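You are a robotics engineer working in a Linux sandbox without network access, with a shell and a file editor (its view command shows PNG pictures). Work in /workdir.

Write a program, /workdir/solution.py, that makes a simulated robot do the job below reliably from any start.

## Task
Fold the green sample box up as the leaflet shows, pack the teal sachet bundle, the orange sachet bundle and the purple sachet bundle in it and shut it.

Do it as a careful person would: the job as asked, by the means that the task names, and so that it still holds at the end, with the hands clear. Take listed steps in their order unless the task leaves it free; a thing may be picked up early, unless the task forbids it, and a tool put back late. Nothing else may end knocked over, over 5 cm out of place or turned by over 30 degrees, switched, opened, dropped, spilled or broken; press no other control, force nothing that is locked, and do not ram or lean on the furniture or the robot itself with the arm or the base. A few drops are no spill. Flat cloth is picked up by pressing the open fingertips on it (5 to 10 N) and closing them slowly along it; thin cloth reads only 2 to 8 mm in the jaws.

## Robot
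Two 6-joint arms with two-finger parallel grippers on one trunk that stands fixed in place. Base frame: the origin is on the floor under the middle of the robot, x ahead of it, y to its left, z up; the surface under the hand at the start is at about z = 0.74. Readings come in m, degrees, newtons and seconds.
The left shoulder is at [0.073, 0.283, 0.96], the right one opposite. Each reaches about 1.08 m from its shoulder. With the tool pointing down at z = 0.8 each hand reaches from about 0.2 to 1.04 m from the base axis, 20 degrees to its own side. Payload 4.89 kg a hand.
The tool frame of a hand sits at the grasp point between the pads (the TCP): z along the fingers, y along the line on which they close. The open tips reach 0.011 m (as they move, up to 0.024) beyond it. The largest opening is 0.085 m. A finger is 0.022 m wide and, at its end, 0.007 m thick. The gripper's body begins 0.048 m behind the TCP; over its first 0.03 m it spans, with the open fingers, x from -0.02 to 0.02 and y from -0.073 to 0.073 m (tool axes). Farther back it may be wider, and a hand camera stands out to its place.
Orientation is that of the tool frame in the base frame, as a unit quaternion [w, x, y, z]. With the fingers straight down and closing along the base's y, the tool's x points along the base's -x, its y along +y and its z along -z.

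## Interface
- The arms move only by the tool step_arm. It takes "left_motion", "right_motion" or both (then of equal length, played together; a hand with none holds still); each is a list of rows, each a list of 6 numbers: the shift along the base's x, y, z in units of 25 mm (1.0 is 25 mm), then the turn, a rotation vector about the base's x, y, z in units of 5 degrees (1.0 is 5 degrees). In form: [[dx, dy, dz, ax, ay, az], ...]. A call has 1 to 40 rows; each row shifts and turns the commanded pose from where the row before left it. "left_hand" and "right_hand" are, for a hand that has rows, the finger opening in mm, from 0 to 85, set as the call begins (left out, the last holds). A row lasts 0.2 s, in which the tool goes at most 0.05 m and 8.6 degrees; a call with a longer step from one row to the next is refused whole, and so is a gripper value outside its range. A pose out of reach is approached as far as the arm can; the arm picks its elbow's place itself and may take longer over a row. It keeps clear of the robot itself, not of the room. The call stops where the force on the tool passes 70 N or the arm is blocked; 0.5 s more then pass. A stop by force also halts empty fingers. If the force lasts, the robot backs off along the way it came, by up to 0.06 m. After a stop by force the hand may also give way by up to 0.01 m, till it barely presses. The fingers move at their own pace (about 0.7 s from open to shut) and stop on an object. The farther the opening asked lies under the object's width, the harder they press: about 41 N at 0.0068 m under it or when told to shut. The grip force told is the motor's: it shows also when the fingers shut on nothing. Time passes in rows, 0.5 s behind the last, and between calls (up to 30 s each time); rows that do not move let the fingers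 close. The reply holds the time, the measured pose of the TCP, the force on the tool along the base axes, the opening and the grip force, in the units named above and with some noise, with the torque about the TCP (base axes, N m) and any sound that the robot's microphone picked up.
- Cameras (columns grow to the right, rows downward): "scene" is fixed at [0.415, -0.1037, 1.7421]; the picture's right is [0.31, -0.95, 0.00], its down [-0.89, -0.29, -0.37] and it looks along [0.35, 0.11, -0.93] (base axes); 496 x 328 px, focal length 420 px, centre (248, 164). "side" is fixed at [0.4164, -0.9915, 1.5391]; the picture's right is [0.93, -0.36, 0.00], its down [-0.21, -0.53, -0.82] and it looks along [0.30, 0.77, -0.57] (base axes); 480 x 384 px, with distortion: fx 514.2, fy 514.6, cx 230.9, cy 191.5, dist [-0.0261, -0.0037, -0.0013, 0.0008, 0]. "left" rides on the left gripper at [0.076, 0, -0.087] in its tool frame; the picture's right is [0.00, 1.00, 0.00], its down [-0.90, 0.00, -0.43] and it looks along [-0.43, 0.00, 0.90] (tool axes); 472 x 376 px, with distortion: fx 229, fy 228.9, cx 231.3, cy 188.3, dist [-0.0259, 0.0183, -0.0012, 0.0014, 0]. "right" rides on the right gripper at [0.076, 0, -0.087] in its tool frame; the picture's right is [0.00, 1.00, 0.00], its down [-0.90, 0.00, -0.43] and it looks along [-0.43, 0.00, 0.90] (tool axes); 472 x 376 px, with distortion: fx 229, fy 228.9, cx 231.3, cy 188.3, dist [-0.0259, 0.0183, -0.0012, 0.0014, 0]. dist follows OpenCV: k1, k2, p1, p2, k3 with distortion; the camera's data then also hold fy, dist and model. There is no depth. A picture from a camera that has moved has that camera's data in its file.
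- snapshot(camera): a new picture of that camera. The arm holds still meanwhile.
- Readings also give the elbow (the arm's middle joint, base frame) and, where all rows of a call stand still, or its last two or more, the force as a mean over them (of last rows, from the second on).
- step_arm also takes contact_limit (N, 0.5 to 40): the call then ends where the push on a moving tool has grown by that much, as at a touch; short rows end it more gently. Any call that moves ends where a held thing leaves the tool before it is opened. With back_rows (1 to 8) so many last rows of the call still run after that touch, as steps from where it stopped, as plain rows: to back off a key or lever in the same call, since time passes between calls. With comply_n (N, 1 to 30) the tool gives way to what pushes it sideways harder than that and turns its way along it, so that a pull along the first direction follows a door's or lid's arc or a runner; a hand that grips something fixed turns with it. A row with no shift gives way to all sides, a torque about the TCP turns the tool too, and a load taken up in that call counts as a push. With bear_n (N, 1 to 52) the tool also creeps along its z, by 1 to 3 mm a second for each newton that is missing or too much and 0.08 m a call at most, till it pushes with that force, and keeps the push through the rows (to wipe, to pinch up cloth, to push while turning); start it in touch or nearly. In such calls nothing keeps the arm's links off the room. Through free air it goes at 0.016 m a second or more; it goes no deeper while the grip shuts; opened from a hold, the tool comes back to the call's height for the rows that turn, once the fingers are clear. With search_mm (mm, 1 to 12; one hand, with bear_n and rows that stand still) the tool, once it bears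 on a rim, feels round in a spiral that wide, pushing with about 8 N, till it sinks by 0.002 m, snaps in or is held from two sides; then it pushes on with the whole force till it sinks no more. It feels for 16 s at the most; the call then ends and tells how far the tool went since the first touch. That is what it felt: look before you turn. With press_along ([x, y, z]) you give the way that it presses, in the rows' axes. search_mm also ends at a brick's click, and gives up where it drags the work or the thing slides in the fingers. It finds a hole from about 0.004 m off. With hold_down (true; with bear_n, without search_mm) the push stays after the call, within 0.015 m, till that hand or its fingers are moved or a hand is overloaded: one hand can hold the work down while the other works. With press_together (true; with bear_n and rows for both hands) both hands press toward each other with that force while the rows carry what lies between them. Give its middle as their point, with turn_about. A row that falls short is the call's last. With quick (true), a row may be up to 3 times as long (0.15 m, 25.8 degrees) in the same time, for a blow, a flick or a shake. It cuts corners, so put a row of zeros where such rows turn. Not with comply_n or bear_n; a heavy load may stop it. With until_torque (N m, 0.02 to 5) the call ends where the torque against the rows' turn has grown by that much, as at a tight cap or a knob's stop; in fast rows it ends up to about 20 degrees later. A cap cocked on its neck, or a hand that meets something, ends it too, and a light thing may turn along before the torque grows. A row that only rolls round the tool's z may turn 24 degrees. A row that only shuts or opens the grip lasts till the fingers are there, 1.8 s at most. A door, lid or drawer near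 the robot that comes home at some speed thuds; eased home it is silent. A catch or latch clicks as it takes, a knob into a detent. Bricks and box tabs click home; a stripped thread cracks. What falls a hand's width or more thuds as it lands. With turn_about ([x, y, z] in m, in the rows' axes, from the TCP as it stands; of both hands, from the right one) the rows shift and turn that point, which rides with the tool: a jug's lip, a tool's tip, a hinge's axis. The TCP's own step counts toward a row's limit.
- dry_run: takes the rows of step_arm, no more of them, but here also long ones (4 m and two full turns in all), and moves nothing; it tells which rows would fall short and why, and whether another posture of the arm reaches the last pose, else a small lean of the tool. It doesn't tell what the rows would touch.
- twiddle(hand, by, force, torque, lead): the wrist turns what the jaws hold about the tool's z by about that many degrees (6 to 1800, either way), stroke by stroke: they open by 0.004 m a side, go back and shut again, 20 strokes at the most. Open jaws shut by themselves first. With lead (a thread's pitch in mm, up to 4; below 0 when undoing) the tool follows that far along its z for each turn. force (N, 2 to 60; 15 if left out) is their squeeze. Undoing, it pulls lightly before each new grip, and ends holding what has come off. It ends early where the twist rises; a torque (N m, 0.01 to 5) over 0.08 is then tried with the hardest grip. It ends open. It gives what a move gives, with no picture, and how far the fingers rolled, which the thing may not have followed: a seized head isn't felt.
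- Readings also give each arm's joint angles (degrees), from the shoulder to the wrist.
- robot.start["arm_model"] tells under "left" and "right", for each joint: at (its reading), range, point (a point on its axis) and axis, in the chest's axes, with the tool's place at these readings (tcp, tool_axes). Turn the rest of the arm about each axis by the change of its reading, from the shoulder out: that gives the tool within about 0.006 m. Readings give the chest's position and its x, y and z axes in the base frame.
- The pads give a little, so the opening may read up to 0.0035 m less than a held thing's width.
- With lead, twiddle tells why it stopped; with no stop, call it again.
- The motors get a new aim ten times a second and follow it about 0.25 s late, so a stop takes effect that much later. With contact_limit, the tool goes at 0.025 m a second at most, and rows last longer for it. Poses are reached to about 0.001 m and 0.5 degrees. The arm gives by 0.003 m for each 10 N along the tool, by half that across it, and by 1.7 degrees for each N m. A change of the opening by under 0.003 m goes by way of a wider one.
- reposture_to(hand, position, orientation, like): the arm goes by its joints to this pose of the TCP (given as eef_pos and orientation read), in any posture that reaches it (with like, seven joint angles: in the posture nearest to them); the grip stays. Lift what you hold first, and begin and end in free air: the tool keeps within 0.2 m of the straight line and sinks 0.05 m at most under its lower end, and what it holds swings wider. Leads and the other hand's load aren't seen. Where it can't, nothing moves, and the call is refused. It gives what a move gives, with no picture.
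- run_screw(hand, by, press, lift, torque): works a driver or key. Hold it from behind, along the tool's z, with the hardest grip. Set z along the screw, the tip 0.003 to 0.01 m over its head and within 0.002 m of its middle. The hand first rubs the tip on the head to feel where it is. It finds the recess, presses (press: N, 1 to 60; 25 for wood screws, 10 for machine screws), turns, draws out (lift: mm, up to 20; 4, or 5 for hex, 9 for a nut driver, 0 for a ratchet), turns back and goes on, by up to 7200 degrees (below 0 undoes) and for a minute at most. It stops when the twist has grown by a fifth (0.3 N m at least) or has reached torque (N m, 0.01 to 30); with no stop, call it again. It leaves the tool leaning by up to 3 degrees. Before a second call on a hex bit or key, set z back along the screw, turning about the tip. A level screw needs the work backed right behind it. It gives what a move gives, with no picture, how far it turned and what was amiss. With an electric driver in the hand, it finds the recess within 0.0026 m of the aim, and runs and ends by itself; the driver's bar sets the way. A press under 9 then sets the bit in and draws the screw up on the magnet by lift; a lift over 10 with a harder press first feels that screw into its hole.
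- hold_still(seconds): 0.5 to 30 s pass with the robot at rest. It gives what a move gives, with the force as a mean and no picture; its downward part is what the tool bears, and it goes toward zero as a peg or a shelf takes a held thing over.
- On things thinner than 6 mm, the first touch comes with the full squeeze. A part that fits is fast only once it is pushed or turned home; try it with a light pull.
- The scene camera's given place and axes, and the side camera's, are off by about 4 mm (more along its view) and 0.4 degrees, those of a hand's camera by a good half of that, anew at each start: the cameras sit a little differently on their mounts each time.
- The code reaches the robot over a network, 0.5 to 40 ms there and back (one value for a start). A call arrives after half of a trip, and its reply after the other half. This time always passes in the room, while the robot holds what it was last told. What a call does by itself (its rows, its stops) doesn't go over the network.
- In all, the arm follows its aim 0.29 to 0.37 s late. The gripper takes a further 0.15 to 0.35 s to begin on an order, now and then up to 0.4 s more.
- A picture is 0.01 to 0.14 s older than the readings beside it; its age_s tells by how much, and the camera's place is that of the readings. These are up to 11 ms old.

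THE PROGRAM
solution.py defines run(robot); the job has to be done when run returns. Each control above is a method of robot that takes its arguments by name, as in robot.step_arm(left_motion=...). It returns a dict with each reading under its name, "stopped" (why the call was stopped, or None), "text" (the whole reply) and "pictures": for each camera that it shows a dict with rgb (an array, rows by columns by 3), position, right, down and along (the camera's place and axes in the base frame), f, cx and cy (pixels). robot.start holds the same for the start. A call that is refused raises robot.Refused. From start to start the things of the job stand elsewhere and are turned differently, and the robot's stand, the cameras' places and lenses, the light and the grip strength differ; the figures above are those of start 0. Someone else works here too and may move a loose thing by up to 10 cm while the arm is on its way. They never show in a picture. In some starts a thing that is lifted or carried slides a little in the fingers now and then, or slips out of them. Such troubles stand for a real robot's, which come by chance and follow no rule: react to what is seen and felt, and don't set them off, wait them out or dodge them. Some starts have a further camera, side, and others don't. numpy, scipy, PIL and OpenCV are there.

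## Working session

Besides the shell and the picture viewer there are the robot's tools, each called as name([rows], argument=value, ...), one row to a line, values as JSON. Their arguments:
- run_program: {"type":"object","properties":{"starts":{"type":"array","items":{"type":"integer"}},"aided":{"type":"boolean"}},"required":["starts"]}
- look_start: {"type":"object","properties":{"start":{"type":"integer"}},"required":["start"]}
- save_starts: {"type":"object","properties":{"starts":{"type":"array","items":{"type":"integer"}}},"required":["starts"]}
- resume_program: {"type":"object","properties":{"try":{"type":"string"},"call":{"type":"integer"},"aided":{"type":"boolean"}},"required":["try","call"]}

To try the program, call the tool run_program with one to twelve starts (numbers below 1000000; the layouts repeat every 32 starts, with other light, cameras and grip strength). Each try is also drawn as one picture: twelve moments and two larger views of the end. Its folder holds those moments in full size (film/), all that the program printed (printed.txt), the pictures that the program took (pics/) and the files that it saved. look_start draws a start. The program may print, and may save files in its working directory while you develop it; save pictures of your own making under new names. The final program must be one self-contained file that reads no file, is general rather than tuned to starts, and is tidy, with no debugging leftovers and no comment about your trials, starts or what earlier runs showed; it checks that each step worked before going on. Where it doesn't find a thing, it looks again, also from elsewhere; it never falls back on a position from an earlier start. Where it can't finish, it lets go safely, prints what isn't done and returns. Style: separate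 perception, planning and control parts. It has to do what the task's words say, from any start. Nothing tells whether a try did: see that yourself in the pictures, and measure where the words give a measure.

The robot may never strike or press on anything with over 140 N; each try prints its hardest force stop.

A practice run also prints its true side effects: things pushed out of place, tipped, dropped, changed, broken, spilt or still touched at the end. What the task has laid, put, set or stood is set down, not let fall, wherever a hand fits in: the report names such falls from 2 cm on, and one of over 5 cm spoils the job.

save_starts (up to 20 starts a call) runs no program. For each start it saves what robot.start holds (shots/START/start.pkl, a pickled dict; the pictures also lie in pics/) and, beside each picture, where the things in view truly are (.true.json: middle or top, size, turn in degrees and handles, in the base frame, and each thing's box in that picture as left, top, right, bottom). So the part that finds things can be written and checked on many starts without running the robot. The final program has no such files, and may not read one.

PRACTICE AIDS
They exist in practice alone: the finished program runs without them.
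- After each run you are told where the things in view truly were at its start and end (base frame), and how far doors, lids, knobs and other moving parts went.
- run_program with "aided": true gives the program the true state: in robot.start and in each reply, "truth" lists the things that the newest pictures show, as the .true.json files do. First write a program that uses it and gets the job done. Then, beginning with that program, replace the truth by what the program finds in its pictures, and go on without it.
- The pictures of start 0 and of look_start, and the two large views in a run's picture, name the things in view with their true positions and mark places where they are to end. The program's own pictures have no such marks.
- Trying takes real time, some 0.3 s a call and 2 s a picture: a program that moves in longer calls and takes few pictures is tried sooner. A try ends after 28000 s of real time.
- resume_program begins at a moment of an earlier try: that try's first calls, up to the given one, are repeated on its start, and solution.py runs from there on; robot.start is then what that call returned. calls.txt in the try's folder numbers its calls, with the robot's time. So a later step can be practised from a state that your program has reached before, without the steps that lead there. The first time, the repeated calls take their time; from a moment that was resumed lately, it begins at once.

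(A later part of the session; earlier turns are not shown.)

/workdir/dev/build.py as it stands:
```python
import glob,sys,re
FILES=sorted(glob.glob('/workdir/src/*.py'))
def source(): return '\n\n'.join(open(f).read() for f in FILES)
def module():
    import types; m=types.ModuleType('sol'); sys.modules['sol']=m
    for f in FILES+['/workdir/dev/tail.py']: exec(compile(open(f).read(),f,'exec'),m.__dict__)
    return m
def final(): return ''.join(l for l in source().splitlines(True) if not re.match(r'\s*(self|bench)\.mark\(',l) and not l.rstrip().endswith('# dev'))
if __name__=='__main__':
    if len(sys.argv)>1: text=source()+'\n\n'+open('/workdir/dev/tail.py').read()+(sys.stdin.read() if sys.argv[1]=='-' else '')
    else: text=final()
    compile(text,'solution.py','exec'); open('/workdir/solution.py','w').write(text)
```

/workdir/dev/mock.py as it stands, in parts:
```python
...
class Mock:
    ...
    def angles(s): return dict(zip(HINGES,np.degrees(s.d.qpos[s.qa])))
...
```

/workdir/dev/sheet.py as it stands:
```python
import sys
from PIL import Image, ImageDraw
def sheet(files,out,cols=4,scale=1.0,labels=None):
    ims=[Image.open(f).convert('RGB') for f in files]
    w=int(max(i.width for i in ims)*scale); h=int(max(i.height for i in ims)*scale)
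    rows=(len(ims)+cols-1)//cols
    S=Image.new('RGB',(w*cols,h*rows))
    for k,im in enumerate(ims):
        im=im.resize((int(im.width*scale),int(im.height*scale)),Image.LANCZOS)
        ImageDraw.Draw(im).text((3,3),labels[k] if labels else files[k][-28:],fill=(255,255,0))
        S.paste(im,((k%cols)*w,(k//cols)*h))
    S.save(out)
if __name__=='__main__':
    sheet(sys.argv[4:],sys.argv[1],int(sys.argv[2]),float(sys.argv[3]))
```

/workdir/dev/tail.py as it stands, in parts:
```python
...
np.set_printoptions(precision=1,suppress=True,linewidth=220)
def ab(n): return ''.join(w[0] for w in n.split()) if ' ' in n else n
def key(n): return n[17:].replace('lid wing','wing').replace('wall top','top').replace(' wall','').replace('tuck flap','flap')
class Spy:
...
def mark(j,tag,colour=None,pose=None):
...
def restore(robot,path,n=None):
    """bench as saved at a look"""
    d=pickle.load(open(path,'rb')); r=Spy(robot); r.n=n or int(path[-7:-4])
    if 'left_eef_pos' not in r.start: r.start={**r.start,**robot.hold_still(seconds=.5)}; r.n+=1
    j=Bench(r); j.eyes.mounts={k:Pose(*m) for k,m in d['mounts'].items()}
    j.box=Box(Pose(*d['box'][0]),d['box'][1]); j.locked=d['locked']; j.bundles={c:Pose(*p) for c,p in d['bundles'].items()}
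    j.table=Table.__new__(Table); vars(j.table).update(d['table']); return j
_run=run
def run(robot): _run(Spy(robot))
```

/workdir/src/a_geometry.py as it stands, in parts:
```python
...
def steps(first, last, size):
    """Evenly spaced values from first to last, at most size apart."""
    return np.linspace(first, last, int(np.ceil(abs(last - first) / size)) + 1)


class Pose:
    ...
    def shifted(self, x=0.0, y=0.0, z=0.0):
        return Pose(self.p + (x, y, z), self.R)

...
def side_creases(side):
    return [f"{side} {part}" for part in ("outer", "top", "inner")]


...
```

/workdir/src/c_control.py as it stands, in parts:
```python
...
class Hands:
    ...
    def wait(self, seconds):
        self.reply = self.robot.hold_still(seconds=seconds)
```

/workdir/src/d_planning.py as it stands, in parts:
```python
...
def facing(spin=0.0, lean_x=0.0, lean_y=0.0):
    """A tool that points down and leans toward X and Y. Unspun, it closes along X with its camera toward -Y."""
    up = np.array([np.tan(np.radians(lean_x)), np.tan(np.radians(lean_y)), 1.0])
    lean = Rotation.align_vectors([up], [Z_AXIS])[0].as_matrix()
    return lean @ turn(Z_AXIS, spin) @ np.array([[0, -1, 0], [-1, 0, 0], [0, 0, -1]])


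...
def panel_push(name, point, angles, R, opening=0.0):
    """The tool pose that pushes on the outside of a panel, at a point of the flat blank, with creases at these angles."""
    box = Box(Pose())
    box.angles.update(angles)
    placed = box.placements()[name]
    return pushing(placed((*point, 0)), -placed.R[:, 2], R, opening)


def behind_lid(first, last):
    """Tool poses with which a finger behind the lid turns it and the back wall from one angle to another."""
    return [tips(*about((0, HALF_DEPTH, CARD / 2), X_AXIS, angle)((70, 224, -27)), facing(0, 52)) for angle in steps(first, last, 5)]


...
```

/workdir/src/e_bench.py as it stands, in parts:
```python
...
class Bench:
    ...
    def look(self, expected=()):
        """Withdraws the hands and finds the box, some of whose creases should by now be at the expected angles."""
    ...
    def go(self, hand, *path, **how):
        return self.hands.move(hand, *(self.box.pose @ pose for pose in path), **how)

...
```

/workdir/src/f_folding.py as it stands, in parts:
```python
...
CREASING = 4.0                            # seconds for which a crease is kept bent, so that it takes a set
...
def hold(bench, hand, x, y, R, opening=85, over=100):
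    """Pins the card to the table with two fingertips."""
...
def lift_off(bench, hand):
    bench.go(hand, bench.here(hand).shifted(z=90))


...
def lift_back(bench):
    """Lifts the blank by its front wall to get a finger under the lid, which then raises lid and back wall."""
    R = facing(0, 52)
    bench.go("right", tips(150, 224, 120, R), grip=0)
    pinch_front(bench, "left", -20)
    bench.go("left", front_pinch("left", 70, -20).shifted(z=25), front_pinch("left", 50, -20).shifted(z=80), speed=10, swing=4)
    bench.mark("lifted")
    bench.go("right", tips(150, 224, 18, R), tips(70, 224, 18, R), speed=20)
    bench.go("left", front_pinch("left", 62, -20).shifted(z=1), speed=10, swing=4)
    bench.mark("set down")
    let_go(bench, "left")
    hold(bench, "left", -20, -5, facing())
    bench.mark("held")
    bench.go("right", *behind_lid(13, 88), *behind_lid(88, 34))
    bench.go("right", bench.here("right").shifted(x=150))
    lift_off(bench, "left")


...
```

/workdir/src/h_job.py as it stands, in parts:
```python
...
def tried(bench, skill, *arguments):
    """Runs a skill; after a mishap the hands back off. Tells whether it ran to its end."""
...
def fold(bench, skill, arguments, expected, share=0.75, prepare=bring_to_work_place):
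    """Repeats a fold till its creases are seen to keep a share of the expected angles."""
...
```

View /workdir/runs/039_start0/film.png

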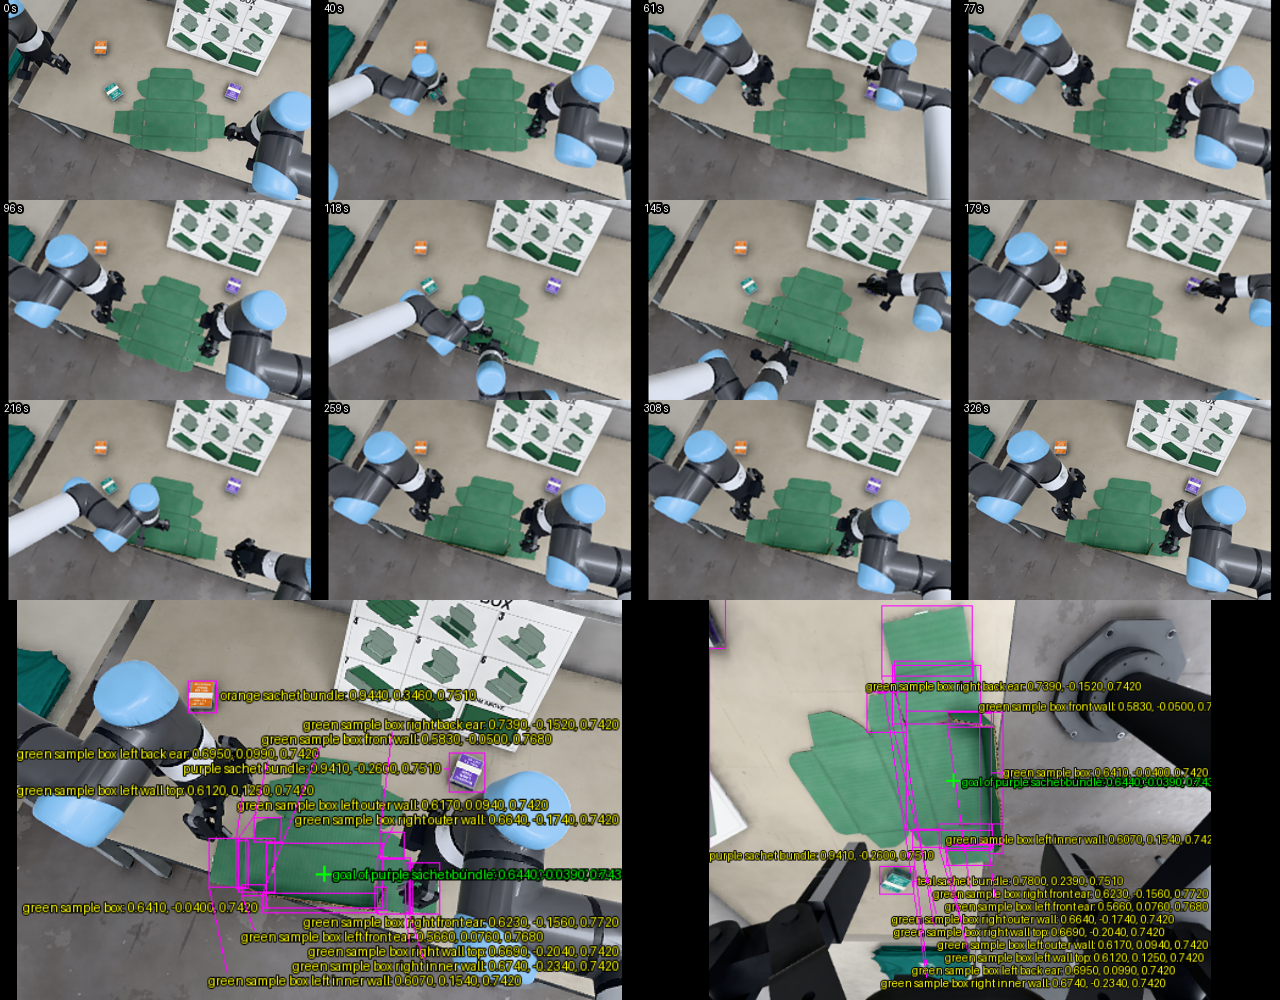

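```bash
cd /workdir; cut -c1-170 runs/038_start0/printed.txt | sed -n 1,34p; sed -n '1,3p;60,100p' runs/038_start0/calls.txt | cut -c1-110 | awk 'NR%3==0'; echo; sed -n '1,3p;60,100p' runs/039_start0/calls.txt | cut -c1-110| awk 'NR%3==0'
```

```text
#16 11S SURVEY [699.8 -51.9] -74.9 err[-0.   0.9] 0.1 ov0.96  cpu24
   edge 574.0 {'teal': (array([759., 215.]), array([-2.,  3.])), 'orange': (array([941., 345.]), array([-3., -1.])), 'purple': (array([ 917., -266.]), array([ 2., -1.]))}
#19 37s inspect teal 0.85 true in box [-238.8  128.1   11. ] yaw41 t0 err[-1.  0.  0.] -1
#22 42s gripped 52.0 true in box [-240.2  126.4   11. ] yaw40 t0 
#24 46s set down -0.2 true in box [-259.9  153.5   11. ] yaw40 t0 
#28 50s inspect teal 0.85 true in box [-259.9  153.5   11. ] yaw40 t0 err[-1.  0.  0.] -1
#33 55S LOOK [699.8 -51.7] -74.9 err[0.2 0.9] 0.1 ov0.96  cpu27
#35 61s inspect purple 0.83 true in box [262.  152.1  11. ] yaw-21 t0 err[-1.  0.  0.] -1
#38 66s gripped 51.9 true in box [260.1 152.6  11. ] yaw-23 t0 
#40 70s set down -0.8 true in box [264.3 179.5  11. ] yaw-22 t0 
#44 74s inspect purple 0.82 true in box [264.3 179.5  11. ] yaw-22 t0 err[-1. -1.  0.] -1
#48 77S LOOK [699.6 -51.7] -74.9 err[0.3 1. ] 0.1 ov0.96  cpu30
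#54 88s caged d[ 0.7  1.3 -0.5] yaw-0 t0  FL [ 0.6  0.2 -0.5] FR [-0.5  0.8  3.4] sp57
#55 91s slid d[0.  5.  0.5] yaw-2 t0  FL [ 1.3 -1.4  5.5] FR [2.  2.1 0.3] sp147
#61 96S LOOK [644.7 -35.3] -91.6 err[-0.2  1.1] 0.1 ov0.96  cpu32
#70 124s front bent d[ 0.6  3.3 -0.5] yaw1 t0 front=137 lfe=-4 rfe=-4 FL [-2.2 -3.7 33.6] FR [ 0.6 -6.2  2.2] sp189
#76 133S LOOK [647.6 -35.9] -91.0 err[0.  0.8] 0.2 ov0.96 front=80/79 cpu33
#81 143s pinched 2.9 d[ 0.1 -0.6  0.5] yaw-0 t0 front=80 FL [-0.1  0.3  0.3] FR [-0.1  0.  -0. ] sp115
#82 145s lifted d[ 2.1  1.4 76.5] yaw-0 t1 front=51 FL [-0.2 -0.  -1.2] FR [-0.1 -0.1 -0.7] sp288
#84 151s set down d[ 2.1  2.4 13.5] yaw1 t15 front=77 FL [-1.4  2.1  2. ] FR [ 1.4 -1.5  0.6] sp112
#90 162s held d[-0.9  0.4 -0.5] yaw3 t0 front=76 back=9 lid=6 FL [-4.5 -7.5 26.8] FR [ 1.   0.9 -1. ] sp185
#97 175S LOOK [648.6 -35.1] -87.1 err[-0.1  0.8] -0.0 ov0.96 front=77/76? back=34/32? cpu35
#105 198s back bent d[-0.1  1.4  0.5] yaw0 t0 front=76 lid=8 FL [ 1.5 -4.2 34.6] FR [0.2 0.8 0.3] sp87
   #108 STOP stopped in row 3 (left hand): the held thing left the tool; the commanded pose is now the 
#113 210S LOOK [649.2 -35.1] -87.2 err[-0.   0.8] -0.2 ov0.95 front=77/76? back=76/75? cpu36
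#122 235s right front ear d[ 1.   1.8 -0.5] yaw0 t0 front=73 back=75 rfe=136 FL [-4.9 -8.  34.3] FR [0.7 0.3 0.1] sp157
#126 252s right back ear d[ 1.1  2.8 -0.5] yaw0 t0 front=73 back=70 rfe=79 rbe=133 FL [-2.5 -4.9 33.5] FR [ 0.7 -0.1  0.1] sp285
#133 261S LOOK [650.9 -35.6] -87.3 err[0.4 1.1] -0.0 ov0.95 front=75/73? back=70/70? rfe=81/79 rbe=80/77 cpu39
#142 286s left front ear d[ 0.4  0.1 -0.5] yaw-1 t0 front=78 back=70 lfe=143 rfe=79 rbe=77 FL [-0.8  0.6 -0. ] FR [ 1.7 -5.9 35.1] sp203
#146 302s left back ear d[ 0.4  0.1 -0.5] yaw-1 t0 front=78 back=68 lfe=82 lbe=133 rfe=79 rbe=77 FL [-0.7 -0.1  0. ] FR [ 2.2 -6.4 35.3] sp292
#153 312S LOOK [650.5 -35.7] -88.0 err[0.  0.5] 0.1 ov0.94 front=80/78? back=69/68? lfe=80/82 lbe=79/76 rfe=81/78 rbe=81/77 cpu42
#159 326s pinched 3.0 d[ 0.3 -0.5  0.5] yaw-0 t0 front=80 back=68 lfe=82 lbe=76 rfe=78 FL [-0.2  0.   0.3] FR [-0.1 -0.1 -0.1] sp222
#162 330s under d[ 5.3 -0.7 52.5] yaw-0 t14 front=56 back=68 lfe=82 lbe=76 rfe=78 rbe=77 FL [-0.6  0.   0.2] FR [ 0.6 -1.   0.4] sp287
#166 343s top bent d[ 1.3 -0.5  0.5] yaw1 t0 front=88 back=67 lfe=82 lbe=76 rfe=90 rbe=98 ro=90 rt=65 ri=44 FL [-3.3  0.9 -0.3] FR [1.1 0.1 6.7] sp248
3 1.6 s snapshot
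62 100.2 s step_arm
65 104.7 s step_arm
68 112.0 s step_arm
71 128.2 s step_arm
74 133.1 s snapshot
77 137.5 s step_arm
80 140.9 s step_arm
83 148.5 s step_arm
86 153.2 s step_arm
89 159.4 s step_arm
92 170.1 s step_arm
95 175.2 s snapshot
98 179.6 s step_arm

3 1.6 s snapshot
62 99.9 s step_arm
65 104.4 s step_arm
68 110.8 s step_arm
71 127.8 s step_arm
74 132.7 s snapshot
77 137.1 s step_arm
80 140.4 s step_arm
83 147.2 s step_arm
86 151.8 s step_arm
89 158.3 s step_arm
92 169.1 s step_arm
95 174.2 s snapshot
98 178.6 s step_arm
```

```bash
cd /workdir; python3 dev/build.py - <<'E'
def run(robot):
    j=restore(robot,'/workdir/runs/039_start0/state_164.pkl',153)
    j.box.angles.update({'back':0,'left back ear':0,'right back ear':0,'left front ear':12,'right front ear':72,'right top':0})
    j.look()
    fold(j, lift_back, (), {"back": 40}, share=0.5)
    fold(j, fold_back, (), {"back": 76})
    for hand in ("right", "left"):
        fold(j, fold_ears, (hand,), {f"{hand} front ear": 80, f"{hand} back ear": 80})
    j.shoot=('on','closing','held','top','straddle','seated'); j.cams=('side','left')
    tried(j,fold_side,'right')
    j.look(dict(zip(side_creases('right'),(90,92,87))))
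E
```

```text
(no output)
```

resume_program(try="038_start0", call=153, aided=true)

```text
start 0: the program crashed; ended at 405 s after 58 calls; force stops 0; side effects: none; picture: runs/040_start0/film.png
truly, at the start (base frame, m): green sample box middle [0.701, -0.052, 0.741], turned -75.0 degrees; teal sachet bundle middle [0.761, 0.212, 0.751], turned -124.0 degrees; green sample box inside top [0.704, -0.051, 0.743], turned -75.0 degrees; orange sachet bundle middle [0.944, 0.346, 0.751], turned 16.0 degrees; purple sachet bundle middle [0.915, -0.265, 0.751], turned 174.0 degrees; green sample box right front ear middle [0.659, -0.195, 0.741], turned to -0.0 degrees (shut 90.0, open 0.0); green sample box right inner wall middle [0.752, -0.242, 0.741], turned to 0.0 degrees (shut 90.0, open 0.0); green sample box right wall top middle [0.744, -0.213, 0.741], turned to 0.0 degrees (shut 90.0, open 0.0); green sample box right outer wall middle [0.736, -0.183, 0.741], turned to -0.0 degrees (shut 90.0, open 0.0); green sample box right back ear middle [0.809, -0.154, 0.741], turned to 0.0 degrees (shut 90.0, open 0.0); green sample box front wall middle [0.625, -0.072, 0.741], turned to 0.0 degrees (shut 90.0, open 0.0); green sample box left inner wall middle [0.649, 0.138, 0.741], turned to 0.0 degrees (shut 90.0, open 0.0); green sample box left wall top middle [0.657, 0.11, 0.741], turned to -0.0 degrees (shut 90.0, open 0.0); green sample box left back ear middle [0.742, 0.092, 0.741], turned to 0.0 degrees (shut 90.0, open 0.0); green sample box left outer wall middle [0.665, 0.08, 0.741], turned to -0.0 degrees (shut 90.0, open 0.0); green sample box left lid wing middle [0.822, 0.102, 0.741], turned to 0.0 degrees (shut 90.0, open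 0.0)
truly, at the end (base frame, m): green sample box middle [0.679, -0.026, 0.768], turned -94.0 degrees; teal sachet bundle middle [0.78, 0.239, 0.751], turned -125.0 degrees; green sample box inside top [0.683, -0.026, 0.767], turned -94.0 degrees; orange sachet bundle middle [0.944, 0.346, 0.751], turned 16.0 degrees; purple sachet bundle middle [0.941, -0.26, 0.751], turned 173.0 degrees; green sample box left front ear middle [0.653, 0.103, 0.818], turned to 12.2 degrees (shut 90.0, open 0.0); green sample box right front ear middle [0.654, -0.136, 0.815], turned to 72.5 degrees (shut 90.0, open 0.0); green sample box front wall middle [0.641, -0.024, 0.821], turned to 72.5 degrees (shut 90.0, open 0.0); green sample box right outer wall middle [0.671, -0.162, 0.768], turned to 0.3 degrees (shut 90.0, open 0.0); green sample box right wall top middle [0.669, -0.192, 0.768], turned to 0.0 degrees (shut 90.0, open 0.0); green sample box left outer wall middle [0.688, 0.11, 0.768], turned to 0.3 degrees (shut 90.0, open 0.0); green sample box right inner wall middle [0.667, -0.222, 0.768], turned to -0.0 degrees (shut 90.0, open 0.0); green sample box left wall top middle [0.69, 0.141, 0.768], turned to -0.7 degrees (shut 90.0, open 0.0); green sample box left inner wall middle [0.692, 0.171, 0.768], turned to 0.7 degrees (shut 90.0, open 0.0); green sample box right back ear middle [0.742, -0.157, 0.742], turned to 0.3 degrees (shut 90.0, open 0.0); green sample box left back ear middle [0.757, 0.097, 0.742], turned to 0.0 degrees (shut 90.0, open 0.0)
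truly, parts that move: green sample box right front ear turns from 90 (shut) to 0 (open) degrees: -0 at the start, -0 to 72.5 on the way, 72.5 at the end; green sample box right inner wall turns from 90 (shut) to 0 (open) degrees: 0 at the start, 0 to 0 on the way, -0 at the end; green sample box right wall top turns from 90 (shut) to 0 (open) degrees: 0 at the start, 0 to 0 on the way, 0 at the end; green sample box right outer wall turns from 90 (shut) to 0 (open) degrees: -0 at the start, -0 to 0.4 on the way, 0.3 at the end; green sample box right back ear turns from 90 (shut) to 0 (open) degrees: 0 at the start, 0 to 0.3 on the way, 0.3 at the end; green sample box front wall turns from 90 (shut) to 0 (open) degrees: 0 at the start, 0 to 77.7 on the way, 72.5 at the end; green sample box left inner wall turns from 90 (shut) to 0 (open) degrees: 0 at the start, 0 to 0.7 on the way, 0.7 at the end; green sample box left wall top turns from 90 (shut) to 0 (open) degrees: -0 at the start, -0.7 to -0 on the way, -0.7 at the end
#157 309S LOOK [639.5 -40. ] -80.2 err[0.3 1.1] 0.0 ov0.95 front=77/75 lfe=12/12 rfe=73/72 cpu2
#161 316s pinched 2.9 d[0.1 0.5 0.5] yaw0 t0 front=76 lfe=12 rfe=72 FL [-0.1  0.   0.1] FR [ 0.  -0.1  0.1] sp228
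#168 322S LOOK [651.6 -34.8] -89.6 err[-0.1  1. ] -0.1 ov0.96 front=78/76 lfe=12/12 rfe=74/72 cpu4
#173 332s pinched 2.8 d[ 0.2  2.4 -0.5] yaw-0 t0 front=78 lfe=12 rfe=72 FL [0.1 0.1 0.1] FR [-0.1 -0.2 -0. ] sp101
#174 334s lifted d[-2.8 -0.6 79.5] yaw1 t1 front=50 lfe=12 rfe=72 FL [-0.4  0.1 -0.4] FR [-0.4  0.2  0.1] sp286
#176 339s set down d[-0.8  1.4  9.5] yaw1 t10 front=71 lfe=12 rfe=72 FL [-0.9 -0.1  0. ] FR [ 0.8 -0.   0. ] sp100
#182 350s held d[-4.8  0.5 -0.5] yaw3 t0 front=72 back=9 lid=6 lfe=12 rfe=72 FL [-4.7 -7.2 26.9] FR [ 0.5  0.9 -1. ] sp183
#189 363S LOOK [652.1 -27.1] -89.8 err[-1.   2.8] -0.7 ov0.88 front=95/71 back=-2/32? lfe=10/12 rfe=75/72 cpu10
   !!!! NET ['front']
#194 378s pinched 0.2 d[-0.2 12.1 27.5] yaw-2 t31 front=72 back=31 lfe=12 rfe=72 FL [ 0.2 -0.  -0. ] FR [ 0.1 -0.   0.1] sp98
lift_back: the front wall is not between the fingers
#200 385S LOOK [667.3 -27.2] -91.1 err[-1.2  1.6] -1.0 ov0.87 front=94/72 back=-3/31? lfe=4/12 rfe=72/72 cpu14
   !!!! NET ['front']
#205 398s pinched 0.0 d[-0.4 10.1 26.5] yaw-2 t30 front=72 back=30 lfe=12 rfe=72 FL [0.2 0.  0. ] FR [ 0.1 -0.1  0.2] sp94
lift_back: the front wall is not between the fingers
#211 404S LOOK [683.3 -25.4] -94.4 err[ 0.9 -2.3] 0.7 ov0.88 front=100/72 back=-4/30? lfe=12/12 rfe=72/72 cpu18
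   !!!! NET ['front']
Traceback (most recent call last):
  File "solution.py", line 1657, in run
    fold(j, lift_back, (), {"back": 40}, share=0.5)
    ~~~~^^^^^^^^^^^^^^^^^^^^^^^^^^^^^^^^^^^^^^^^^^^
  File "solution.py", line 1522, in fold
    raise Unfinished(f"these creases do not stay folded: {', '.join(expected)}")
<run_path>.Unfinished: these creases do not stay folded: back
```

```bash
cd /workdir; python3 - <<'E'
p='src/f_folding.py'; s=open(p).read()
s=s.replace('''    hold(bench, "left", -20, -5, facing())
    bench.mark("held")
    bench.go("right", *behind_lid(13, 88), *behind_lid(88, 34))
''','''    hold(bench, "left", -20, -10, facing(0, 0, -18))
    bench.mark("held")
    bench.go("right", *behind_lid(13, 108))
    bench.hands.wait(CREASING)
    bench.mark("back up")
    bench.go("right", *behind_lid(108, 40))
''')
open(p,'w').write(s)
p='src/h_job.py'; s=open(p).read()
s=s.replace('{"back": 40}, share=0.5','{"back": 52}')
open(p,'w').write(s)
p='dev/tail.py'; s=open(p).read()
s=s.replace('''def ab(n)''','''import builtins
QUIET=False
def print(*a):
    builtins.print(*a,file=open('log.txt','a'))
    if not QUIET or not str(a[0]).lstrip().startswith('#'): builtins.print(*a)
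def ab(n)''')
s=s.replace("def run(robot): _run(Spy(robot))","def run(robot):\n    global QUIET; QUIET=True; _run(Spy(robot))")
open(p,'w').write(s)
E
python3 dev/build.py - <<'E'
def run(robot):
    global QUIET
    QUIET=True
    j=restore(robot,'/workdir/runs/040_start0/state_157.pkl',153)
    fold(j, lift_back, (), {"back": 52})
    fold(j, fold_back, (), {"back": 76})
    for hand in ("right", "left"):
        fold(j, fold_ears, (hand,), {f"{hand} front ear": 80, f"{hand} back ear": 80})
    QUIET=False
    j.shoot=('on','closing','held','top','straddle','seated'); j.cams=('side','left')
    tried(j,fold_side,'right')
    j.look(dict(zip(side_creases('right'),(90,92,87))))
E
```

```text
(no output)
```

resume_program(try="038_start0", call=153, aided=true)

```text
start 0: the program ran to its end; ended at 617 s after 172 calls; force stops 0; side effects: none; picture: runs/041_start0/film.png
truly, at the start (base frame, m): green sample box middle [0.701, -0.052, 0.741], turned -75.0 degrees; teal sachet bundle middle [0.761, 0.212, 0.751], turned -124.0 degrees; green sample box inside top [0.704, -0.051, 0.743], turned -75.0 degrees; orange sachet bundle middle [0.944, 0.346, 0.751], turned 16.0 degrees; purple sachet bundle middle [0.915, -0.265, 0.751], turned 174.0 degrees; green sample box right front ear middle [0.659, -0.195, 0.741], turned to -0.0 degrees (shut 90.0, open 0.0); green sample box right inner wall middle [0.752, -0.242, 0.741], turned to 0.0 degrees (shut 90.0, open 0.0); green sample box right wall top middle [0.744, -0.213, 0.741], turned to 0.0 degrees (shut 90.0, open 0.0); green sample box right outer wall middle [0.736, -0.183, 0.741], turned to -0.0 degrees (shut 90.0, open 0.0); green sample box right back ear middle [0.809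, -0.154, 0.741], turned to 0.0 degrees (shut 90.0, open 0.0); green sample box front wall middle [0.625, -0.072, 0.741], turned to 0.0 degrees (shut 90.0, open 0.0); green sample box left inner wall middle [0.649, 0.138, 0.741], turned to 0.0 degrees (shut 90.0, open 0.0); green sample box left wall top middle [0.657, 0.11, 0.741], turned to -0.0 degrees (shut 90.0, open 0.0); green sample box left back ear middle [0.742, 0.092, 0.741], turned to 0.0 degrees (shut 90.0, open 0.0); green sample box left outer wall middle [0.665, 0.08, 0.741], turned to -0.0 degrees (shut 90.0, open 0.0); green sample box left lid wing middle [0.822, 0.102, 0.741], turned to 0.0 degrees (shut 90.0, open 0.0)
truly, at the end (base frame, m): green sample box middle [0.657, -0.027, 0.741], turned -89.0 degrees; teal sachet bundle middle [0.78, 0.239, 0.751], turned -125.0 degrees; green sample box inside top [0.661, -0.027, 0.743], turned -89.0 degrees; orange sachet bundle middle [0.944, 0.346, 0.751], turned 16.0 degrees; purple sachet bundle middle [0.941, -0.26, 0.751], turned 173.0 degrees; green sample box left lid wing middle [0.734, 0.091, 0.843], turned to -1.5 degrees (shut 90.0, open 0.0); green sample box right lid wing middle [0.736, -0.143, 0.844], turned to 1.0 degrees (shut 90.0, open 0.0); green sample box tuck flap middle [0.753, -0.025, 0.915], turned to 1.0 degrees (shut 90.0, open 0.0); green sample box right inner wall middle [0.659, -0.15, 0.804], turned to 63.6 degrees (shut 90.0, open 0.0); green sample box right wall top middle [0.659, -0.172, 0.786], turned to 35.6 degrees (shut 90.0, open 0.0); green sample box lid middle [0.735, -0.026, 0.843], turned to -1.1 degrees (shut 90.0, open 0.0); green sample box left front ear middle [0.618, 0.087, 0.771], turned to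 65.5 degrees (shut 90.0, open 0.0); green sample box right front ear middle [0.623, -0.136, 0.772], turned to 79.1 degrees (shut 90.0, open 0.0); green sample box left back ear middle [0.692, 0.084, 0.772], turned to 76.8 degrees (shut 90.0, open 0.0); green sample box right back ear middle [0.695, -0.135, 0.772], turned to 80.8 degrees (shut 90.0, open 0.0); green sample box right outer wall middle [0.659, -0.153, 0.762], turned to 48.5 degrees (shut 90.0, open 0.0)
truly, parts that move: green sample box right front ear turns from 90 (shut) to 0 (open) degrees: -0 at the start, -0 to 135.1 on the way, 79.1 at the end; green sample box right inner wall turns from 90 (shut) to 0 (open) degrees: 0 at the start, 0 to 112.3 on the way, 63.6 at the end; green sample box right wall top turns from 90 (shut) to 0 (open) degrees: 0 at the start, 0 to 65.7 on the way, 35.6 at the end; green sample box right outer wall turns from 90 (shut) to 0 (open) degrees: -0 at the start, -0 to 90.1 on the way, 48.5 at the end; green sample box right back ear turns from 90 (shut) to 0 (open) degrees: 0 at the start, -0.8 to 139 on the way, 80.8 at the end; green sample box front wall turns from 90 (shut) to 0 (open) degrees: 0 at the start, 0 to 87.9 on the way, 76.4 at the end; green sample box left inner wall turns from 90 (shut) to 0 (open) degrees: 0 at the start, 0 to 1.1 on the way, 0.8 at the end; green sample box left wall top turns from 90 (shut) to 0 (open) degrees: -0 at the start, -1 to -0 on the way, -0.7 at the end
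6s closing 47 47.1 d[-0.3 -0.  -0.5] yaw0 t0 front=79 back=72 lfe=80 lbe=75 FL [-0.1  1.4  3.4] FR [-0.  -0.4  0.6] sp262
#275 558s closing 42 43.3 d[ 0.7 -3.   0.5] yaw1 t0 front=79 back=76 lfe=79 lbe=75 FL [-0.3 -0.5  4.1] FR [-0.2  0.1 -0.5] sp265
#278 560s closing 38 42.2 d[ 1.6 -5.   0.5] yaw2 t0 front=78 back=78 lfe=77 lbe=73 FL [-0.1 -0.1  7.9] FR [ 0.8 -0.4 -0.6] sp269
#281 561s closing 34 34.1 d[ 1.6 -5.   0.5] yaw2 t0 front=78 back=84 lfe=77 lbe=73 FL [-0.8 -0.9  6.1] FR [-0.1 -0.1  0.8] sp272
#284 563s closing 29 29.2 d[ 0.6 -4.   0.5] yaw1 t0 front=76 back=88 lid=-3 lfe=76 lbe=74 FL [-0.4 -0.9  6. ] FR [ 0.9  0.1 -0.6] sp275
#287 565s closing 25 25.7 d[ 1.6 -4.   0.5] yaw1 t0 front=76 back=88 lid=-3 lfe=76 lbe=75 FL [-0.7 -2.   8.1] FR [-0.3  1.4  0.6] sp277
#291 568s held d[ 1.6 -4.   0.5] yaw1 t0 back=90 lid=-5 lfe=76 lbe=76 ro=42 FL [ 0.3 -2.  13.2] FR [-0.1 -0.1  0.7] sp355
#296 579s top bent d[-9.3 -1.9 -0.5] yaw-2 t0 lfe=76 lbe=92 rfe=95 rbe=90 ro=90 rt=66 ri=64 rw=-6 FL [-0.7 -2.3 12.4] FR [-0.8 -0.5  6.7] sp340
#301 589s over d[-9.3  0.1  0.5] yaw-2 t0 lfe=76 lbe=91 rfe=85 rbe=89 ro=77 rt=36 ri=35 rw=-3 FL [-1.7 -2.3 10.6] FR [ 1.9 -0.2 -0.1] sp324
#302 591s straddle d[-9.3  0.1 -0.5] yaw-2 t0 lfe=76 lbe=91 rfe=87 rbe=89 ro=80 rt=43 ri=75 FL [ 0.6 -1.3 12.6] FR [1.6 0.5 6.2] sp283
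#306 595s down d[-6.2  3.1 -0.5] yaw0 t0 lfe=76 lbe=87 rfe=88 rbe=89 ro=86 rt=18 ri=112 FL [-0.9 -4.  10.9] FR [-1.7 -4.  44.8] sp262
#307 596s squeezed 31.9 d[-3.2  4.  -0.5] yaw1 t0 lfe=73 lbe=84 rfe=88 rbe=89 ro=86 rt=21 ri=111 FL [ 1.6 -8.1 12.8] FR [-18.1   3.2  45.3] sp264
#308 598s down d[-3.2  4.  -0.5] yaw1 t0 lfe=72 lbe=84 rfe=88 rbe=89 ro=86 rt=24 ri=108 FL [ 1.5 -4.7 10.6] FR [ 2.2  3.5 43.9] sp262
#309 599s squeezed 30.3 d[-3.2  4.  -0.5] yaw1 t0 lfe=72 lbe=83 rfe=88 rbe=89 ro=86 rt=25 ri=109 FL [ 1.8 -4.1 10.8] FR [-16.1   4.6  38.3] sp264
#310 600s down d[-3.2  4.  -0.5] yaw1 t0 lfe=71 lbe=83 rfe=88 rbe=89 ro=86 rt=28 ri=107 FL [ 0.6 -4.4 10.5] FR [ 4.4 -0.9 42.9] sp262
#311 603s squeezed 26.4 d[-2.2  4.  -0.5] yaw1 t0 lfe=71 lbe=83 rfe=88 rbe=89 ro=87 rt=30 ri=110 rw=3 FL [ 1.4 -3.5 10.7] FR [-12.5   4.3  39.8] sp264
#316 610s seated d[-1.2  3.  -0.5] yaw0 t0 lfe=68 lbe=79 rfe=80 rbe=88 ro=48 rt=40 ri=78 FL [ 0.2 -2.  11.6] FR [ 5.9 -0.1 14.8] sp256
#325 616S LOOK [656.6 -26.8] -89.2 err[ 0. -0.] 0.2 ov0.93 front=79/76? back=75/90? lfe=79/66 lbe=78/77 rfe=84/79 rbe=83/81 ro=49/48 rt=92/36 ri=87/64 cpu18
   !!!! NET ['right inner', 'right top']
```

```bash
cd /workdir; grep -E "LOOK|on ears|back up|raised" runs/041_start0/log.txt | cut -c1-200; ls runs/041_start0/pics | tail -50 | tr '\n' ' '
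```

```text
#164 319S LOOK [652.6 -35.6] -90.0 err[-0.3  0.8] -0.2 ov0.96 front=78/77 lfe=12/12 rfe=74/72 cpu2
#180 357s back up d[-3.6 -0.6 -0.5] yaw2 t0 front=72 back=98 lid=8 lfe=12 rfe=72 FL [-3.7 -3.2 34.9] FR [0.3 1.  0.5] sp100
#187 366S LOOK [651.8 -31.6] -88.0 err[0.3 0.3] -0.0 ov0.94 front=72/72? back=53/51? lfe=13/12 rfe=75/72 cpu5
#203 403S LOOK [652.4 -31.5] -88.1 err[0.2 0.2] -0.1 ov0.94 front=72/72? back=77/76? lfe=13/12 rfe=76/72 cpu7
#223 452S LOOK [653.3 -31.7] -88.2 err[0.3 0.7] -0.2 ov0.93 front=69/68? back=72/72? lfe=13/12 rfe=81/79 rbe=82/81 cpu9
#243 502S LOOK [654.6 -31.5] -88.0 err[-0.1  0.4] 0.1 ov0.92 front=69/68? back=70/70? lfe=80/81 lbe=79/77 rfe=83/79 rbe=83/81 cpu12
#255 531s raised d[-1.5 -0.6 -0.5] yaw-0 t0 front=88 back=69 lfe=81 lbe=77 rfe=89 rbe=87 ro=85 rt=5 ri=5 FL [-1.5 -0.4  6.4] FR [ 0.7 -0.1  0.2] sp248
#263 542S LOOK [652.  -28.3] -89.1 err[0.1 0. ] 0.1 ov0.92 front=80/79? back=70/69? lfe=80/81 lbe=79/77 rfe=83/79 rbe=83/81 ro=49/45 cpu14
#269 554s on ears -0.9 d[-0.3 -0.  -0.5] yaw0 t0 front=79 back=69 lfe=80 lbe=76 FL [0.2 0.2 1.3] FR [-0.6 -0.2 -0.2] sp220
#325 616S LOOK [656.6 -26.8] -89.2 err[ 0. -0.] 0.2 ov0.93 front=79/76? back=75/90? lfe=79/66 lbe=78/77 rfe=84/79 rbe=83/81 ro=49/48 rt=92/36 ri=87/64 cpu18
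308_side.json 308_side.png 309_left.json 309_left.png 311_side.json 311_side.png 312_left.json 312_left.png 314_side.json 314_side.png 315_left.json 315_left.png 317_side.json 317_side.png 318_left.json 318_left.png 320_side.json 320_side.png 321_left.json 321_left.png 323_side.json 323_side.png 324_left.json 324_left.png 326_side.json 326_side.png 327_left.json 327_left.png 330_side.json 330_side.png 331_left.json 331_left.png 335_side.json 335_side.png 336_left.json 336_left.png 342_side.json 342_side.png 343_left.json 343_left.png 356_side.json 356_side.png 357_left.json 357_left.png 363_scene.json 363_scene.png 364_left.json 364_left.png 365_right.json 365_right.png 
```

```bash
cd /workdir/runs/041_start0/pics; python3 ../../../dev/sheet.py /tmp/a.png 3 1.0 308_side.png 326_side.png 335_side.png 309_left.png 327_left.png 336_left.png
```

```text
(no output)
```

View /tmp/a.png

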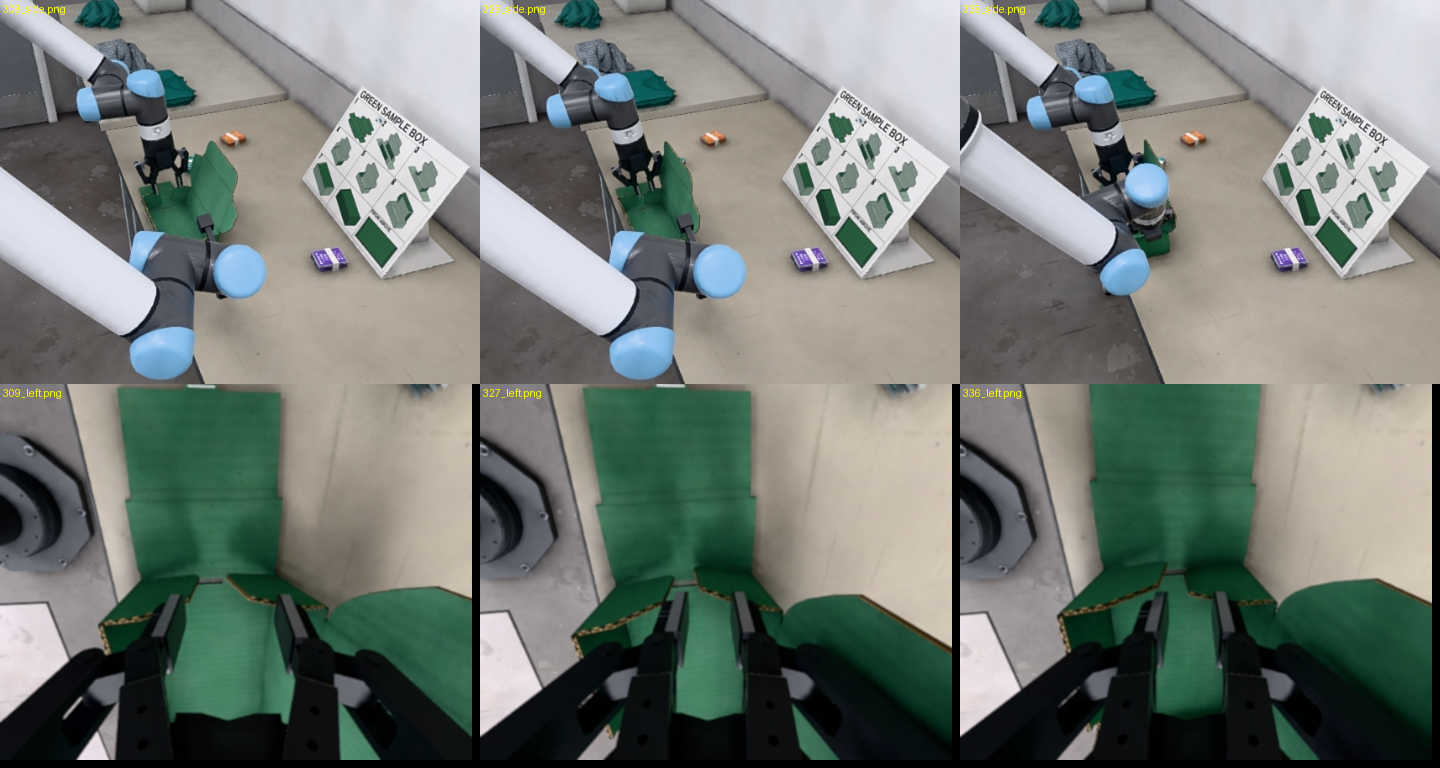

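```bash
cd /workdir; python3 dev/build.py - <<'E'
def run(robot):
    j=restore(robot,'/workdir/runs/040_start0/state_157.pkl',153)
    j.shoot=('f',); j.cams=('side',)
    def P(a): return panel_push("front", (50, -97), {"front": a}, facing(0, 8, np.interp(a, [20, 100,160], [-48, -28,-15])))
    j.go('right',P(60).shifted(y=-25,z=70),grip=0)
    hold(j,'left',-45,28,facing())
    j.go('right',P(60))
    last=60
    for top in (140,150,160,170):
        j.go('right',*[P(a) for a in steps(last,top,5)]); j.hands.wait(4); j.mark(f'f {top}')
        j.go('right',*[P(a) for a in steps(top,70,8)]); j.hands.wait(2); j.mark('f rest'); last=70
E
```

```text
(no output)
```

resume_program(try="038_start0", call=153, aided=true)

```text
start 0: the program ran to its end; ended at 380 s after 31 calls; force stops 0; side effects: sample is still touched; picture: runs/042_start0/film.png
truly, at the start (base frame, m): green sample box middle [0.701, -0.052, 0.741], turned -75.0 degrees; teal sachet bundle middle [0.761, 0.212, 0.751], turned -124.0 degrees; green sample box inside top [0.704, -0.051, 0.743], turned -75.0 degrees; orange sachet bundle middle [0.944, 0.346, 0.751], turned 16.0 degrees; purple sachet bundle middle [0.915, -0.265, 0.751], turned 174.0 degrees; green sample box right front ear middle [0.659, -0.195, 0.741], turned to -0.0 degrees (shut 90.0, open 0.0); green sample box right inner wall middle [0.752, -0.242, 0.741], turned to 0.0 degrees (shut 90.0, open 0.0); green sample box right wall top middle [0.744, -0.213, 0.741], turned to 0.0 degrees (shut 90.0, open 0.0); green sample box right outer wall middle [0.736, -0.183, 0.741], turned to -0.0 degrees (shut 90.0, open 0.0); green sample box right back ear middle [0.809, -0.154, 0.741], turned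 to 0.0 degrees (shut 90.0, open 0.0); green sample box front wall middle [0.625, -0.072, 0.741], turned to 0.0 degrees (shut 90.0, open 0.0); green sample box left inner wall middle [0.649, 0.138, 0.741], turned to 0.0 degrees (shut 90.0, open 0.0); green sample box left wall top middle [0.657, 0.11, 0.741], turned to -0.0 degrees (shut 90.0, open 0.0); green sample box left back ear middle [0.742, 0.092, 0.741], turned to 0.0 degrees (shut 90.0, open 0.0); green sample box left outer wall middle [0.665, 0.08, 0.741], turned to -0.0 degrees (shut 90.0, open 0.0); green sample box left lid wing middle [0.822, 0.102, 0.741], turned to 0.0 degrees (shut 90.0, open 0.0)
truly, at the end (base frame, m): green sample box middle [0.681, -0.037, 0.741], turned -60.0 degrees; teal sachet bundle middle [0.78, 0.239, 0.751], turned -125.0 degrees; green sample box inside top [0.684, -0.035, 0.743], turned -60.0 degrees; orange sachet bundle middle [0.944, 0.346, 0.751], turned 16.0 degrees; purple sachet bundle middle [0.941, -0.26, 0.751], turned 173.0 degrees; green sample box back wall middle [0.75, 0.002, 0.742], turned to 0.1 degrees (shut 90.0, open 0.0); green sample box left outer wall middle [0.613, 0.081, 0.742], turned to 0.2 degrees (shut 90.0, open 0.0); green sample box front wall middle [0.632, -0.066, 0.768], turned to 78.5 degrees (shut 90.0, open 0.0); green sample box left back ear middle [0.685, 0.112, 0.742], turned to 0.1 degrees (shut 90.0, open 0.0); green sample box left front ear middle [0.573, 0.047, 0.768], turned to 12.2 degrees (shut 90.0, open 0.0); green sample box left wall top middle [0.598, 0.107, 0.742], turned to -0.6 degrees (shut 90.0, open 0.0); green sample box left inner wall middle [0.583, 0.133, 0.742], turned to 0.6 degrees (shut 90.0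, open 0.0); green sample box lid middle [0.817, 0.041, 0.742], turned to -0.1 degrees (shut 90.0, open 0.0); green sample box right front ear middle [0.706, -0.152, 0.771], turned to 71.9 degrees (shut 90.0, open 0.0); green sample box left lid wing middle [0.759, 0.143, 0.742], turned to 0.0 degrees (shut 90.0, open 0.0); green sample box right outer wall middle [0.749, -0.155, 0.741], turned to 0.0 degrees (shut 90.0, open 0.0)
truly, parts that move: green sample box right front ear turns from 90 (shut) to 0 (open) degrees: -0 at the start, -0 to 72.5 on the way, 71.9 at the end; green sample box right inner wall turns from 90 (shut) to 0 (open) degrees: 0 at the start, 0 to 0 on the way, -0 at the end; green sample box right wall top turns from 90 (shut) to 0 (open) degrees: 0 at the start, 0 to 0 on the way, 0 at the end; green sample box right outer wall turns from 90 (shut) to 0 (open) degrees: -0 at the start, -0 to 0.4 on the way, 0 at the end; green sample box right back ear turns from 90 (shut) to 0 (open) degrees: 0 at the start, 0 to 0.3 on the way, 0.3 at the end; green sample box front wall turns from 90 (shut) to 0 (open) degrees: 0 at the start, 0 to 93 on the way, 78.5 at the end; green sample box left inner wall turns from 90 (shut) to 0 (open) degrees: 0 at the start, 0 to 0.7 on the way, 0.6 at the end; green sample box left wall top turns from 90 (shut) to 0 (open) degrees: -0 at the start, -0.7 to -0 on the way, -0.6 at the end
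#162 331s f 140 d[ 3.7 21.2 -0.5] yaw8 t0 front=93 lfe=12 rfe=72 FL [-6.   8.2 34.3] FR [  6.3 -17.5  11. ] sp186
#165 336s f rest d[ 3.5 20.2 -0.5] yaw8 t0 front=78 lfe=12 rfe=72 FL [-6.   6.5 35.5] FR [-0.1 -0.1 -0.1] sp369
#168 344s f 150 d[ 3.9 28.2 -0.5] yaw12 t0 front=93 lfe=12 rfe=72 FL [-6.  11.4 33.2] FR [  8.  -17.8   9.7] sp354
#171 350s f rest d[ 4.7 27.1 -0.5] yaw12 t0 front=78 lfe=12 rfe=72 FL [-5.7  9.3 34. ] FR [0.  0.  0.1] sp354
#174 359s f 160 d[ 4.1 35.3 -0.5] yaw16 t0 front=93 lfe=12 rfe=72 FL [-7.7 11.3 34.7] FR [  8.9 -17.2  10.1] sp339
#177 365s f rest d[ 3.9 34.3 -0.5] yaw16 t0 front=78 lfe=12 rfe=72 FL [-6.9  9.  35.8] FR [-0.2  0.1 -0. ] sp339
#180 374s f 170 d[ 3.3 42.5 -0.5] yaw20 t0 front=93 lfe=12 rfe=72 FL [-5.5 14.2 33.6] FR [  6.3 -17.7  10.5] sp329
#183 380s f rest d[ 4.1 41.4 -0.5] yaw20 t0 front=78 lfe=12 rfe=72 FL [-4.8 10.6 35.2] FR [-0.1 -0.1  0.2] sp329
```

```bash
cd /workdir; python3 dev/build.py - <<'E'
def run(robot):
    global QUIET
    j=restore(robot,'/workdir/runs/038_start0/state_061.pkl')
    QUIET=True
    j.look()
    fold(j, fold_front, (), {"front": 79}, prepare=bring_to_edge)
    QUIET=False
    j.shoot=('f','b'); j.cams=('side',)
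    def P(a): return panel_push("front", (50, -97), {"front": a}, facing(0, 8, np.interp(a, [20, 100,160], [-48, -28,-15])))
    j.go('right',P(60).shifted(y=-25,z=70),grip=0)
    hold(j,'left',-45,28,facing())
    j.go('right',P(60))
    last=60
    for top in (140,150,160):
        j.go('right',*[P(a) for a in steps(last,top,5)]); j.hands.wait(4); j.mark(f'f {top}')
        j.go('right',*[P(a) for a in steps(top,70,8)]); j.hands.wait(2); j.mark('f rest'); last=70
    j.go('right',P(70).shifted(y=-25,z=70)); lift_off(j,'left'); j.look({'front':85})
    QUIET=True
    fold(j, lift_back, (), {"back": 52})
    QUIET=False
    arc = behind_lid(j.box.angles["back"] - 10, 146)
    j.go("right", arc[0].shifted(x=150, z=40), grip=0)
    hold(j, "left", -185, 0, facing(-90, -20), opening=60)
    j.go("right", arc[0].shifted(x=150), arc[0])
    last=40
    for top in (146,154,162):
        j.go('right',*behind_lid(last,top)); j.hands.wait(4); j.mark(f'b {top}')
        j.go('right',*behind_lid(top,72)); j.hands.wait(2); j.mark('b rest'); last=72
E
```

```text
(no output)
```

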